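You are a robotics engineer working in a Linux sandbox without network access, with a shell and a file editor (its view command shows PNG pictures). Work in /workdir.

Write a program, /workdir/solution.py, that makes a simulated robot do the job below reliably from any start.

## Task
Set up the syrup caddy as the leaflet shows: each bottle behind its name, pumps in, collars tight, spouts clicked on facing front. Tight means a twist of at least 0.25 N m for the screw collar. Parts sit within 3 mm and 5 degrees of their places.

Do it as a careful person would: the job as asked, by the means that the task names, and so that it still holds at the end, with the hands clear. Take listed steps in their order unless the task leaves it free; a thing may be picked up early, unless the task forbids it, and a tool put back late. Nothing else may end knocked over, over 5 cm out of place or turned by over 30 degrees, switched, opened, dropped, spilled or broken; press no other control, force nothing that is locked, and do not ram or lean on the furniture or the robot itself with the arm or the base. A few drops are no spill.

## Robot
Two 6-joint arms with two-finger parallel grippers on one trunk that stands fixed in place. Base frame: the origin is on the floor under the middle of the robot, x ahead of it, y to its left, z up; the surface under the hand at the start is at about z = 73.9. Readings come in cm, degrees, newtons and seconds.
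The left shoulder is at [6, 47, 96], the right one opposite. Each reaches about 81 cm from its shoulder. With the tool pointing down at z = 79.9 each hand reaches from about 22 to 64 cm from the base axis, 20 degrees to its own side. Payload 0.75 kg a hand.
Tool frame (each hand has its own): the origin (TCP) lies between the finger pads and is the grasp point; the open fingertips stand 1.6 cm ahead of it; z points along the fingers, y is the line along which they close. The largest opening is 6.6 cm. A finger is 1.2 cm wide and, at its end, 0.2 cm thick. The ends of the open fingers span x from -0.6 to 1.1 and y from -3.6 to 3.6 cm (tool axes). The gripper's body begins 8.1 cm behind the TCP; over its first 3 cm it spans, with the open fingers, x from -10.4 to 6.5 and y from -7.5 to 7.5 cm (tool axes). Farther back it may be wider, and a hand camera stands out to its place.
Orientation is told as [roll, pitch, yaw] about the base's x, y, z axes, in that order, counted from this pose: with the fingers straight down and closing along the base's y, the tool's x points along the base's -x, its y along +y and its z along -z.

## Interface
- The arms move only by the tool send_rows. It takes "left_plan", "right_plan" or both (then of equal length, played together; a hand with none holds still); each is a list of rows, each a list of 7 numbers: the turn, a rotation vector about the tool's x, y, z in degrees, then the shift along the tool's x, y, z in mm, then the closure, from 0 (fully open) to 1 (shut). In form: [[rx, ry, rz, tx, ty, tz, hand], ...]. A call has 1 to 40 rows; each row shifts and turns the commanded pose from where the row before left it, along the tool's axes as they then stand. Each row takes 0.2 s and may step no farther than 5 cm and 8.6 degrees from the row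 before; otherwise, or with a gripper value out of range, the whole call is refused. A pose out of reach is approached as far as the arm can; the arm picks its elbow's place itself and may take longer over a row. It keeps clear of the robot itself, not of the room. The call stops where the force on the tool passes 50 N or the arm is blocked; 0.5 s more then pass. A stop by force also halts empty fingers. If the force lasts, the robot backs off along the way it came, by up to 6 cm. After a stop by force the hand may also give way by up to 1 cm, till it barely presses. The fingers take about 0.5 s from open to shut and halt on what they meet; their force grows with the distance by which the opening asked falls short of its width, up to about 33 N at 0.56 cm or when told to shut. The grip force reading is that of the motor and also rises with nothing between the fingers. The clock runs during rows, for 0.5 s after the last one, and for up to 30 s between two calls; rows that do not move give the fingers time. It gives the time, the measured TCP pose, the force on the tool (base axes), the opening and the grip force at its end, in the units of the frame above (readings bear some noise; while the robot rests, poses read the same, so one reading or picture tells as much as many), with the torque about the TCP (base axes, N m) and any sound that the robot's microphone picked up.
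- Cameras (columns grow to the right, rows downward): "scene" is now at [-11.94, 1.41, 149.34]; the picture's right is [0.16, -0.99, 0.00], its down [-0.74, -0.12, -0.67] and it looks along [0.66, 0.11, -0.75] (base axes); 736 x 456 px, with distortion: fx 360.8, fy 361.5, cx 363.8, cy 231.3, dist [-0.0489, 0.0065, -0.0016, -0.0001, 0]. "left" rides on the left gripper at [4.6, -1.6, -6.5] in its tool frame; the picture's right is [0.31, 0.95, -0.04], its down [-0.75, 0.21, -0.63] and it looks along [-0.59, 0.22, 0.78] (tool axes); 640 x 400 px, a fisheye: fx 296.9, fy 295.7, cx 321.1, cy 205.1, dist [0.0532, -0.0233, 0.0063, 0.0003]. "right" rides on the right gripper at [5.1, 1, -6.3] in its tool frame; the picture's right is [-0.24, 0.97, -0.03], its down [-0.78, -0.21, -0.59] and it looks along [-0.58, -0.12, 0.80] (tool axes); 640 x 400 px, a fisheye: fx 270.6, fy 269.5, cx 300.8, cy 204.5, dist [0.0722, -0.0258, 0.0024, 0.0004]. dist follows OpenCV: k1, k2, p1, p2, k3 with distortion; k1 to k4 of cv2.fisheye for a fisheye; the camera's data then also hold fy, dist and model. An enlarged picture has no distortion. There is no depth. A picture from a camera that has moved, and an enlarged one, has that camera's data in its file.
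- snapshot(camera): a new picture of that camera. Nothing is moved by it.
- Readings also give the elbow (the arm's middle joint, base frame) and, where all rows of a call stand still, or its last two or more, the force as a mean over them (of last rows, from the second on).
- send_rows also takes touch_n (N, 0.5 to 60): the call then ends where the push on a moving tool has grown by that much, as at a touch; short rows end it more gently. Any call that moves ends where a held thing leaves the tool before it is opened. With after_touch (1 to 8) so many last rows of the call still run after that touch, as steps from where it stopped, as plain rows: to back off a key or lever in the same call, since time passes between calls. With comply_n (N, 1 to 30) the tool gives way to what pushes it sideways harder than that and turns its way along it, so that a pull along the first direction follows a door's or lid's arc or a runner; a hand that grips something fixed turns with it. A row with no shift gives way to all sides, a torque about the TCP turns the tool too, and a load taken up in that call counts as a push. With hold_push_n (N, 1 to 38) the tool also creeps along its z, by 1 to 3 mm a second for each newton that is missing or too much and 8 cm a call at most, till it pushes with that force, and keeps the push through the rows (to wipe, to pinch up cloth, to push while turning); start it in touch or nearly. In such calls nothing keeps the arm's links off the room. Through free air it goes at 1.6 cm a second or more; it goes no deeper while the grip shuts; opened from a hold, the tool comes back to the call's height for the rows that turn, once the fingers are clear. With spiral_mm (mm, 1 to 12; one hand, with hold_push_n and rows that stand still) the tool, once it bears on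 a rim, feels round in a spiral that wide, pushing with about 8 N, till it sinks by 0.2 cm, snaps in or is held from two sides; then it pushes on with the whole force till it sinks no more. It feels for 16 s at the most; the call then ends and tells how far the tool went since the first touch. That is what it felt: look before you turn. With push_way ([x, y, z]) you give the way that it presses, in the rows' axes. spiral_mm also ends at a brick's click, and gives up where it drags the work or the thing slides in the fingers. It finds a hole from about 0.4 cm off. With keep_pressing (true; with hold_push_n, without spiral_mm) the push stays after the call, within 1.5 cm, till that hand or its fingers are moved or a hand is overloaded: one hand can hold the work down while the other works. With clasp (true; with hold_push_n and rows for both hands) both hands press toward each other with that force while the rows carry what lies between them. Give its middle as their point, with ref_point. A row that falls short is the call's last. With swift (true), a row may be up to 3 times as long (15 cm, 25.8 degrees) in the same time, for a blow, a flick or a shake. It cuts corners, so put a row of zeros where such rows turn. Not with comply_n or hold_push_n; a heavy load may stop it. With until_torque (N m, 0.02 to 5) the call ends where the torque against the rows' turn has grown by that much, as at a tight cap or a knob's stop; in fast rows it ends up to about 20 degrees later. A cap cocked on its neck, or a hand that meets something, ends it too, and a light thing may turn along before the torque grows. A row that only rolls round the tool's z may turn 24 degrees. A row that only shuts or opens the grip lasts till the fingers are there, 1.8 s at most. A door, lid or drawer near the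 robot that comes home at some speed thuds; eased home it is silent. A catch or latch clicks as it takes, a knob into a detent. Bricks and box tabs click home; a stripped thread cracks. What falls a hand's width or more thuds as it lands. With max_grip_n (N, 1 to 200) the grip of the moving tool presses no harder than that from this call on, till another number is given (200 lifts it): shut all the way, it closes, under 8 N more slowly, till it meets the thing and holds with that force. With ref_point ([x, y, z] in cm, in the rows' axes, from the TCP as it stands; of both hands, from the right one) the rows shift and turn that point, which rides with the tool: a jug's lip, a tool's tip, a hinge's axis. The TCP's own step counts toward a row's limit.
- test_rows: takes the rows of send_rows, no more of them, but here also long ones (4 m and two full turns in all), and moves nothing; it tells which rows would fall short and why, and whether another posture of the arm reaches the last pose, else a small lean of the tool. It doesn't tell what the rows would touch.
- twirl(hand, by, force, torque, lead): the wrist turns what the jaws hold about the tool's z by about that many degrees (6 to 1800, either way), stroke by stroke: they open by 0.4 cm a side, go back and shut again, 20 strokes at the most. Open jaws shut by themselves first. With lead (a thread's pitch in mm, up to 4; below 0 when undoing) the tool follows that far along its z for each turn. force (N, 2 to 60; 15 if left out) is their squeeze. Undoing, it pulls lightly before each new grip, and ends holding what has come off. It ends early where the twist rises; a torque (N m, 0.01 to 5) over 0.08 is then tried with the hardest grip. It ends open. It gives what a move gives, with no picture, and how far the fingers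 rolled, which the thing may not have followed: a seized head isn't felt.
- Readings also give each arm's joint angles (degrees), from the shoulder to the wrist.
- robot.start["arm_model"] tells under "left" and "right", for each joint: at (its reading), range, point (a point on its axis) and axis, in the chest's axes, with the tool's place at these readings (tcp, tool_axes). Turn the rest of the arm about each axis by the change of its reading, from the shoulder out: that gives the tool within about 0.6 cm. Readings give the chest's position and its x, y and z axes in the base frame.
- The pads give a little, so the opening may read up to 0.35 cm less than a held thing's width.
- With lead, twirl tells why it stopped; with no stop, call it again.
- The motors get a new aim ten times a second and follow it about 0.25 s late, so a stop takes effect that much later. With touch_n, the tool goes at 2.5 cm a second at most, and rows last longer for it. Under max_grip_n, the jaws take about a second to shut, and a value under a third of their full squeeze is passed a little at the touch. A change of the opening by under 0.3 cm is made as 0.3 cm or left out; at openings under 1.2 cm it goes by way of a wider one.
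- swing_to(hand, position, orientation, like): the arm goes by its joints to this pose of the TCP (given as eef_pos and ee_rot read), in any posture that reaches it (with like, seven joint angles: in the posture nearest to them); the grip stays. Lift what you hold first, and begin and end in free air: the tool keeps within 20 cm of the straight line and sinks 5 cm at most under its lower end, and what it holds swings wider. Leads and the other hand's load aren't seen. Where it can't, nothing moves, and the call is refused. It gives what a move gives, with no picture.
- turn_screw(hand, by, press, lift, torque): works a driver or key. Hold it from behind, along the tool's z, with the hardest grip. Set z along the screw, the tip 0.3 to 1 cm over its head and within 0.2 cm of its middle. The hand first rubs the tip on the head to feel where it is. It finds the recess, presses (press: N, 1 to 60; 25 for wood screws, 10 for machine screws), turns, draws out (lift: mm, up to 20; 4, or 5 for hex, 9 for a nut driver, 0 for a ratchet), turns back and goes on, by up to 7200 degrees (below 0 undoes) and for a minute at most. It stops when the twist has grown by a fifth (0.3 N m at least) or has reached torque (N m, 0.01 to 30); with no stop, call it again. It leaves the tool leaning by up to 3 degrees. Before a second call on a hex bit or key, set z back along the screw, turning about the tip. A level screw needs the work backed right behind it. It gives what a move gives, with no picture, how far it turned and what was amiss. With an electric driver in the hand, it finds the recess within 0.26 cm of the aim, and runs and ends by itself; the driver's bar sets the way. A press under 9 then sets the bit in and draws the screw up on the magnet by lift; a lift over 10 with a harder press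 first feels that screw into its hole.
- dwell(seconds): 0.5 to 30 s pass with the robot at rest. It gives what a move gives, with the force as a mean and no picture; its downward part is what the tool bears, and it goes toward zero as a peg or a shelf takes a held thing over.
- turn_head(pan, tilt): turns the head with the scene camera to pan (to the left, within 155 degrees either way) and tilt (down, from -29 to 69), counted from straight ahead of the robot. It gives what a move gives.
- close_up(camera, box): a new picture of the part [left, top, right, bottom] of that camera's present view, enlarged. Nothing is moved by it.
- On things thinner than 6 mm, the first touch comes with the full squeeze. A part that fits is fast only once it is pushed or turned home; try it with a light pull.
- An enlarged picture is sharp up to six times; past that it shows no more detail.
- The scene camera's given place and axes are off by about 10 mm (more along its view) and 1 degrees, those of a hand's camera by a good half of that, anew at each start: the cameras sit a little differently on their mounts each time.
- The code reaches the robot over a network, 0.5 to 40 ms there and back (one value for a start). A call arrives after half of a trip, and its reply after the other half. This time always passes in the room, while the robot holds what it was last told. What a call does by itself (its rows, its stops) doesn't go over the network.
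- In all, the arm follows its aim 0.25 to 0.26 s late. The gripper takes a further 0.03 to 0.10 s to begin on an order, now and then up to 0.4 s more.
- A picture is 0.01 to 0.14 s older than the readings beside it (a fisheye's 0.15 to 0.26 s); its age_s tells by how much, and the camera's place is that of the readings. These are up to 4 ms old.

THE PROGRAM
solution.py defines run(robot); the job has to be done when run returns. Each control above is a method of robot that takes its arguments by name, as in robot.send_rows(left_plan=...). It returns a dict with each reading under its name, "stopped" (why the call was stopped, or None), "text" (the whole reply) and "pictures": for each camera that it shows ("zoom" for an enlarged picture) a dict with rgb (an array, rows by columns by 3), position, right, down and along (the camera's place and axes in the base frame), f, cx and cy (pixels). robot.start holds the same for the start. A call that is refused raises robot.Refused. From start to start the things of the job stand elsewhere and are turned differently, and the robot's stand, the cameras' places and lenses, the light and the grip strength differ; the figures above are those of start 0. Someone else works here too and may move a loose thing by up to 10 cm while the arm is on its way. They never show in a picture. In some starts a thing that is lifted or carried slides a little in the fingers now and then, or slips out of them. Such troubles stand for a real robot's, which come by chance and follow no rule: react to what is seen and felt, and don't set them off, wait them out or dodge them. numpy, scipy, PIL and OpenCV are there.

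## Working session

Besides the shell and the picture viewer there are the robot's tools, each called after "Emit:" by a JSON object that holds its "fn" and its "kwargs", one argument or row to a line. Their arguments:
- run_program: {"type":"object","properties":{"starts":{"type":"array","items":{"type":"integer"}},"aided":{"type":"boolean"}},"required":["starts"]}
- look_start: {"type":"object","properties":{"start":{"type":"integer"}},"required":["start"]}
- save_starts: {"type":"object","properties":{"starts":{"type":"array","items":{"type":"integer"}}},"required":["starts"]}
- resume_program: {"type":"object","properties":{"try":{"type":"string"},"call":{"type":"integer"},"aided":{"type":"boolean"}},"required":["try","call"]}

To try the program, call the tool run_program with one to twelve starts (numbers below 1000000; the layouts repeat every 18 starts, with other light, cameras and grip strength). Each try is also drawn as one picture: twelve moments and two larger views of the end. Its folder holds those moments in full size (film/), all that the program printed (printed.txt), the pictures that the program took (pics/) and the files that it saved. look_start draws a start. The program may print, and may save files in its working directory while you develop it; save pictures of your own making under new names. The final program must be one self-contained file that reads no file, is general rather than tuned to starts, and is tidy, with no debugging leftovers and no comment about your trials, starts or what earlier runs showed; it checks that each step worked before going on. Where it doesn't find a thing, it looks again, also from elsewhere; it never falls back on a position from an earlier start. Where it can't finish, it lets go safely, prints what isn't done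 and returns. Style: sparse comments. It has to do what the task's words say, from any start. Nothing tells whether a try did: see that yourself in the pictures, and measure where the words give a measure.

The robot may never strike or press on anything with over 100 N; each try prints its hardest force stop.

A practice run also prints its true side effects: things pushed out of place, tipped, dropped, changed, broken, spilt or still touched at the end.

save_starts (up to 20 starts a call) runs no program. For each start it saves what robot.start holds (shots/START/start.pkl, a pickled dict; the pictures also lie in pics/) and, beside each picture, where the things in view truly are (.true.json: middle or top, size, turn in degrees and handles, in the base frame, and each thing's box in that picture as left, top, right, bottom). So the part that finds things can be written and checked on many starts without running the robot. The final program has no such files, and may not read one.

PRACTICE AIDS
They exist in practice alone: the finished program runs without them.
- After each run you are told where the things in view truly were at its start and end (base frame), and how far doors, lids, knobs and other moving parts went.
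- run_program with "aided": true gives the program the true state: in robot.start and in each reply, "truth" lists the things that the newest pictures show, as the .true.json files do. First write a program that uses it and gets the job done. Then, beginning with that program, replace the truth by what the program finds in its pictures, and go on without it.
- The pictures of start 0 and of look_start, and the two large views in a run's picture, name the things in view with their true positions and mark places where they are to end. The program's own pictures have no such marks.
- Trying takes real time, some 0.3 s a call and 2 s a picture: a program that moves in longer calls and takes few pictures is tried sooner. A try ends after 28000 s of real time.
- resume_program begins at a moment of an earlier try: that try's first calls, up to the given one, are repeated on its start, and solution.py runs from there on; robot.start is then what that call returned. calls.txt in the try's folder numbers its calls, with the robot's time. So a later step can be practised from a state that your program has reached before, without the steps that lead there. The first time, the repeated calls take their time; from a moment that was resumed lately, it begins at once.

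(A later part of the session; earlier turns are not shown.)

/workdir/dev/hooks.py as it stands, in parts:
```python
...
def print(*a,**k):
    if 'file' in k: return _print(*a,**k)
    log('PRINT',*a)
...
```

View /workdir/pics/a.png

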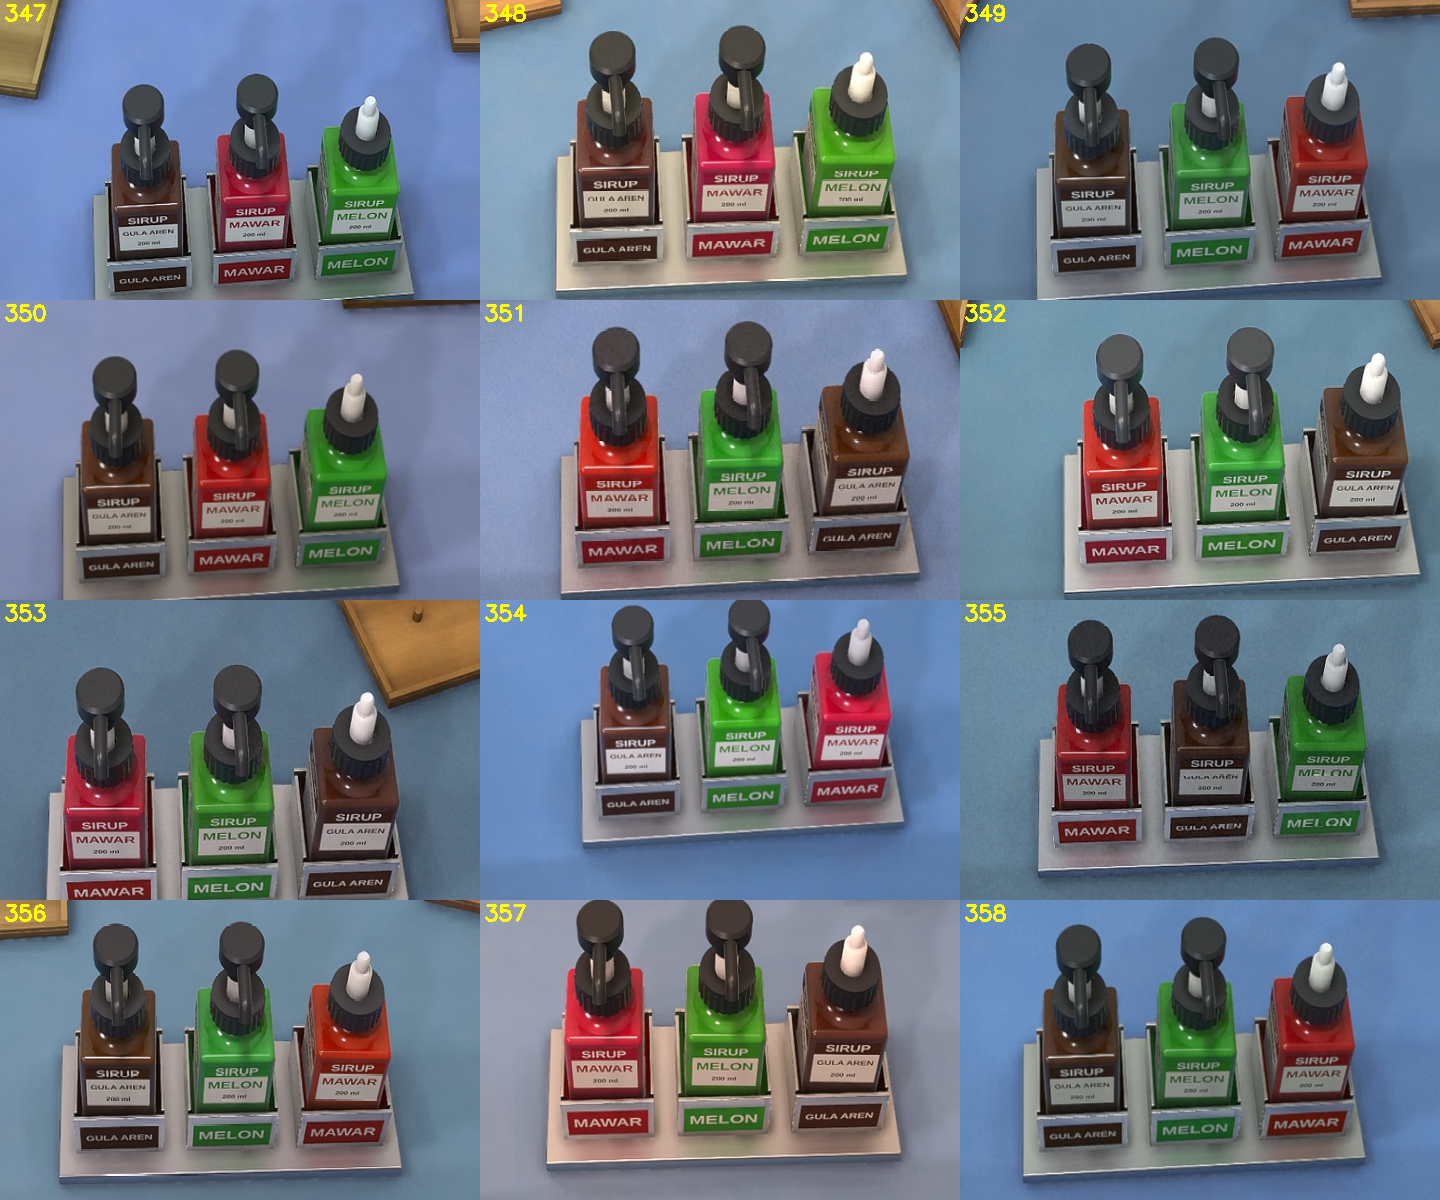

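View /workdir/pics/b.png

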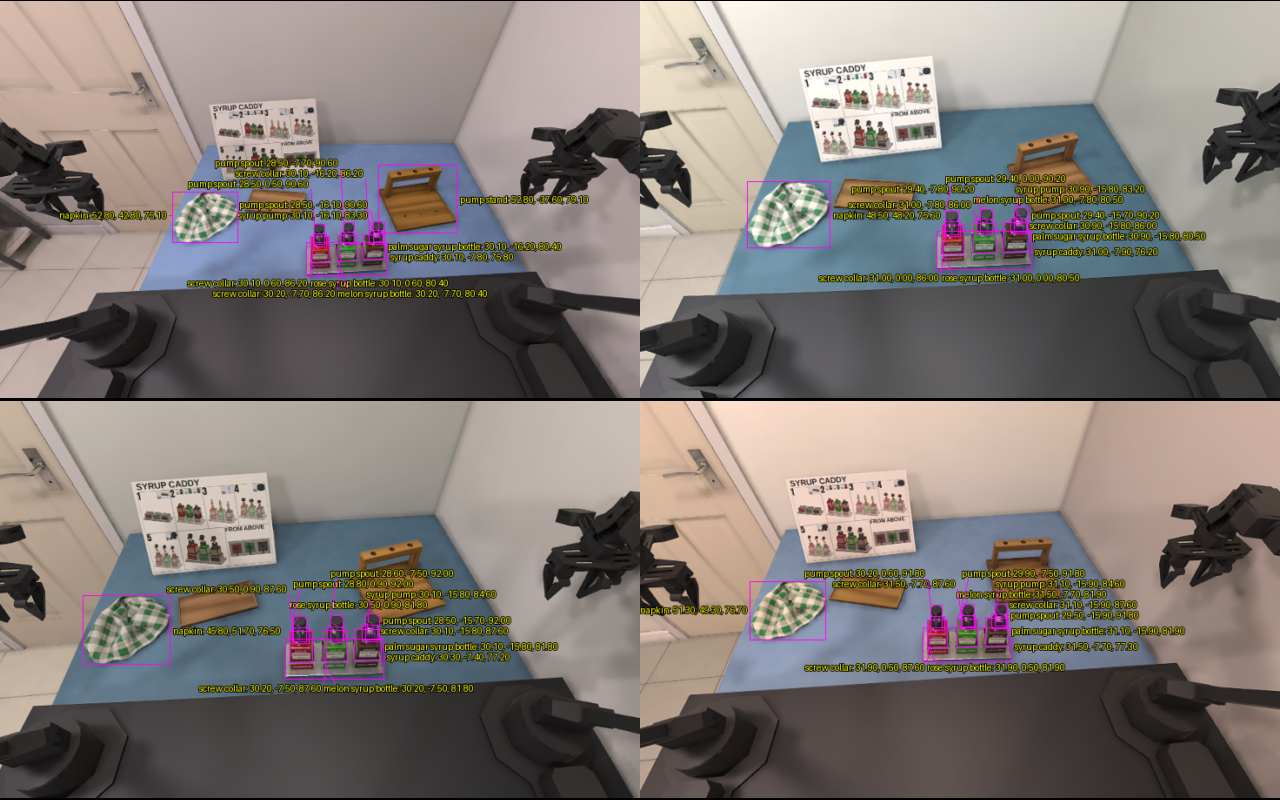

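```bash
cd /workdir && for d in runs/030_* runs/042_* runs/045_* runs/051_*; do tail -1 $d/printed.txt | grep -q "is set up" || { echo == $d; tail -3 $d/printed.txt | cut -c1-200; }; done; grep -n -i "stop\|left the" runs/061_start351/calls.txt | head -3; python - <<'E'
import glob,re
from PIL import Image
fs=sorted(glob.glob('runs/061_start351/pics/*_left.png'),key=lambda f:int(re.findall(r'(\d+)_left',f)[0]))[8:]
print(len(fs),[re.findall(r'(\d+)_left',f)[0] for f in fs])
fs=fs[:30]; o=Image.new('RGB',(6*213,5*133))
for i,f in enumerate(fs): o.paste(Image.open(f).resize((213,133)),(213*(i%6),133*(i//6)))
o.save('pics/b.png')
E
```

```text
== runs/030_start210
tighten: the collar is not to be seen on its bottle
Cannot go on: the collar is not to be seen on its bottle
Not done: 3 collars not tight, 3 spouts not clicked on facing front
== runs/045_start318
fill_pockets: the left arm was stopped: stopped in row 5 (left hand): the held thing left the tool; the commanded pose is now the measured one
Cannot go on: the left arm was stopped: stopped in row 5 (left hand): the held thing left the tool; the commanded pose is now the measured one
Not done: 3 bottles not behind their names, 3 pumps not in, 3 collars not tight, 3 spouts not clicked on facing front
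== runs/051_start340
fetch_caddy: the right camera did not see the caddy stand still
Cannot go on: the right camera did not see the caddy stand still
Not done: 3 bottles not behind their names, 3 pumps not in, 3 collars not tight, 3 spouts not clicked on facing front
0 []
```

View /workdir/pics/b.png

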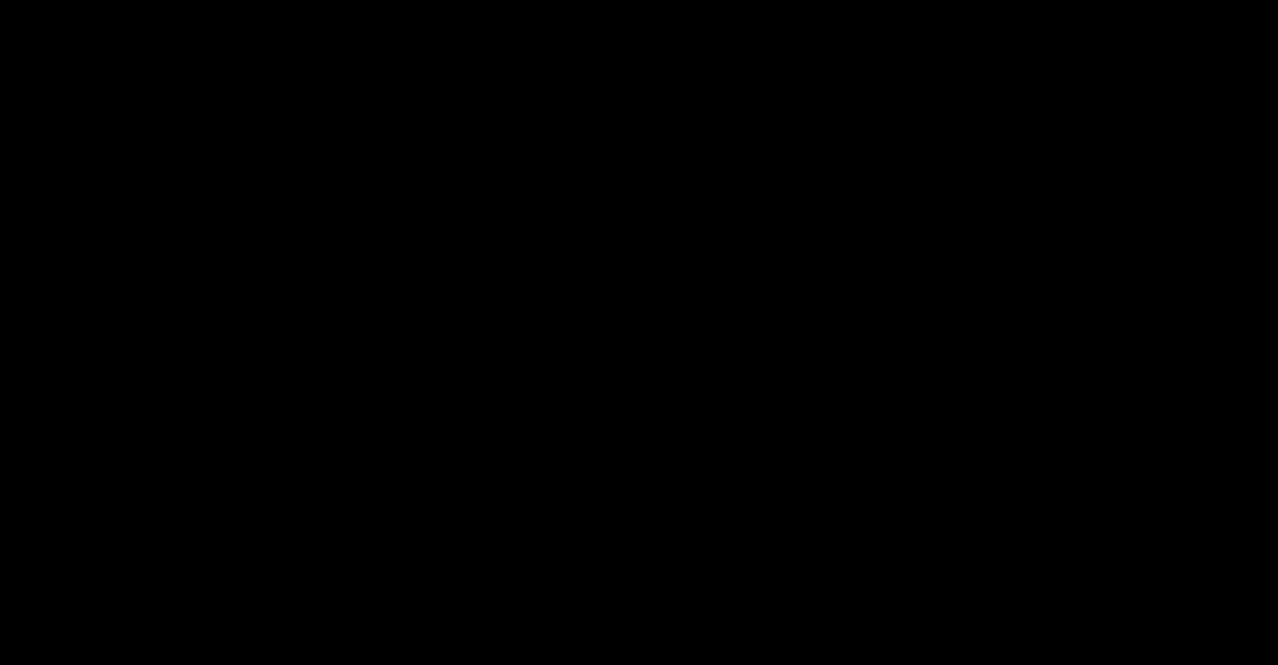

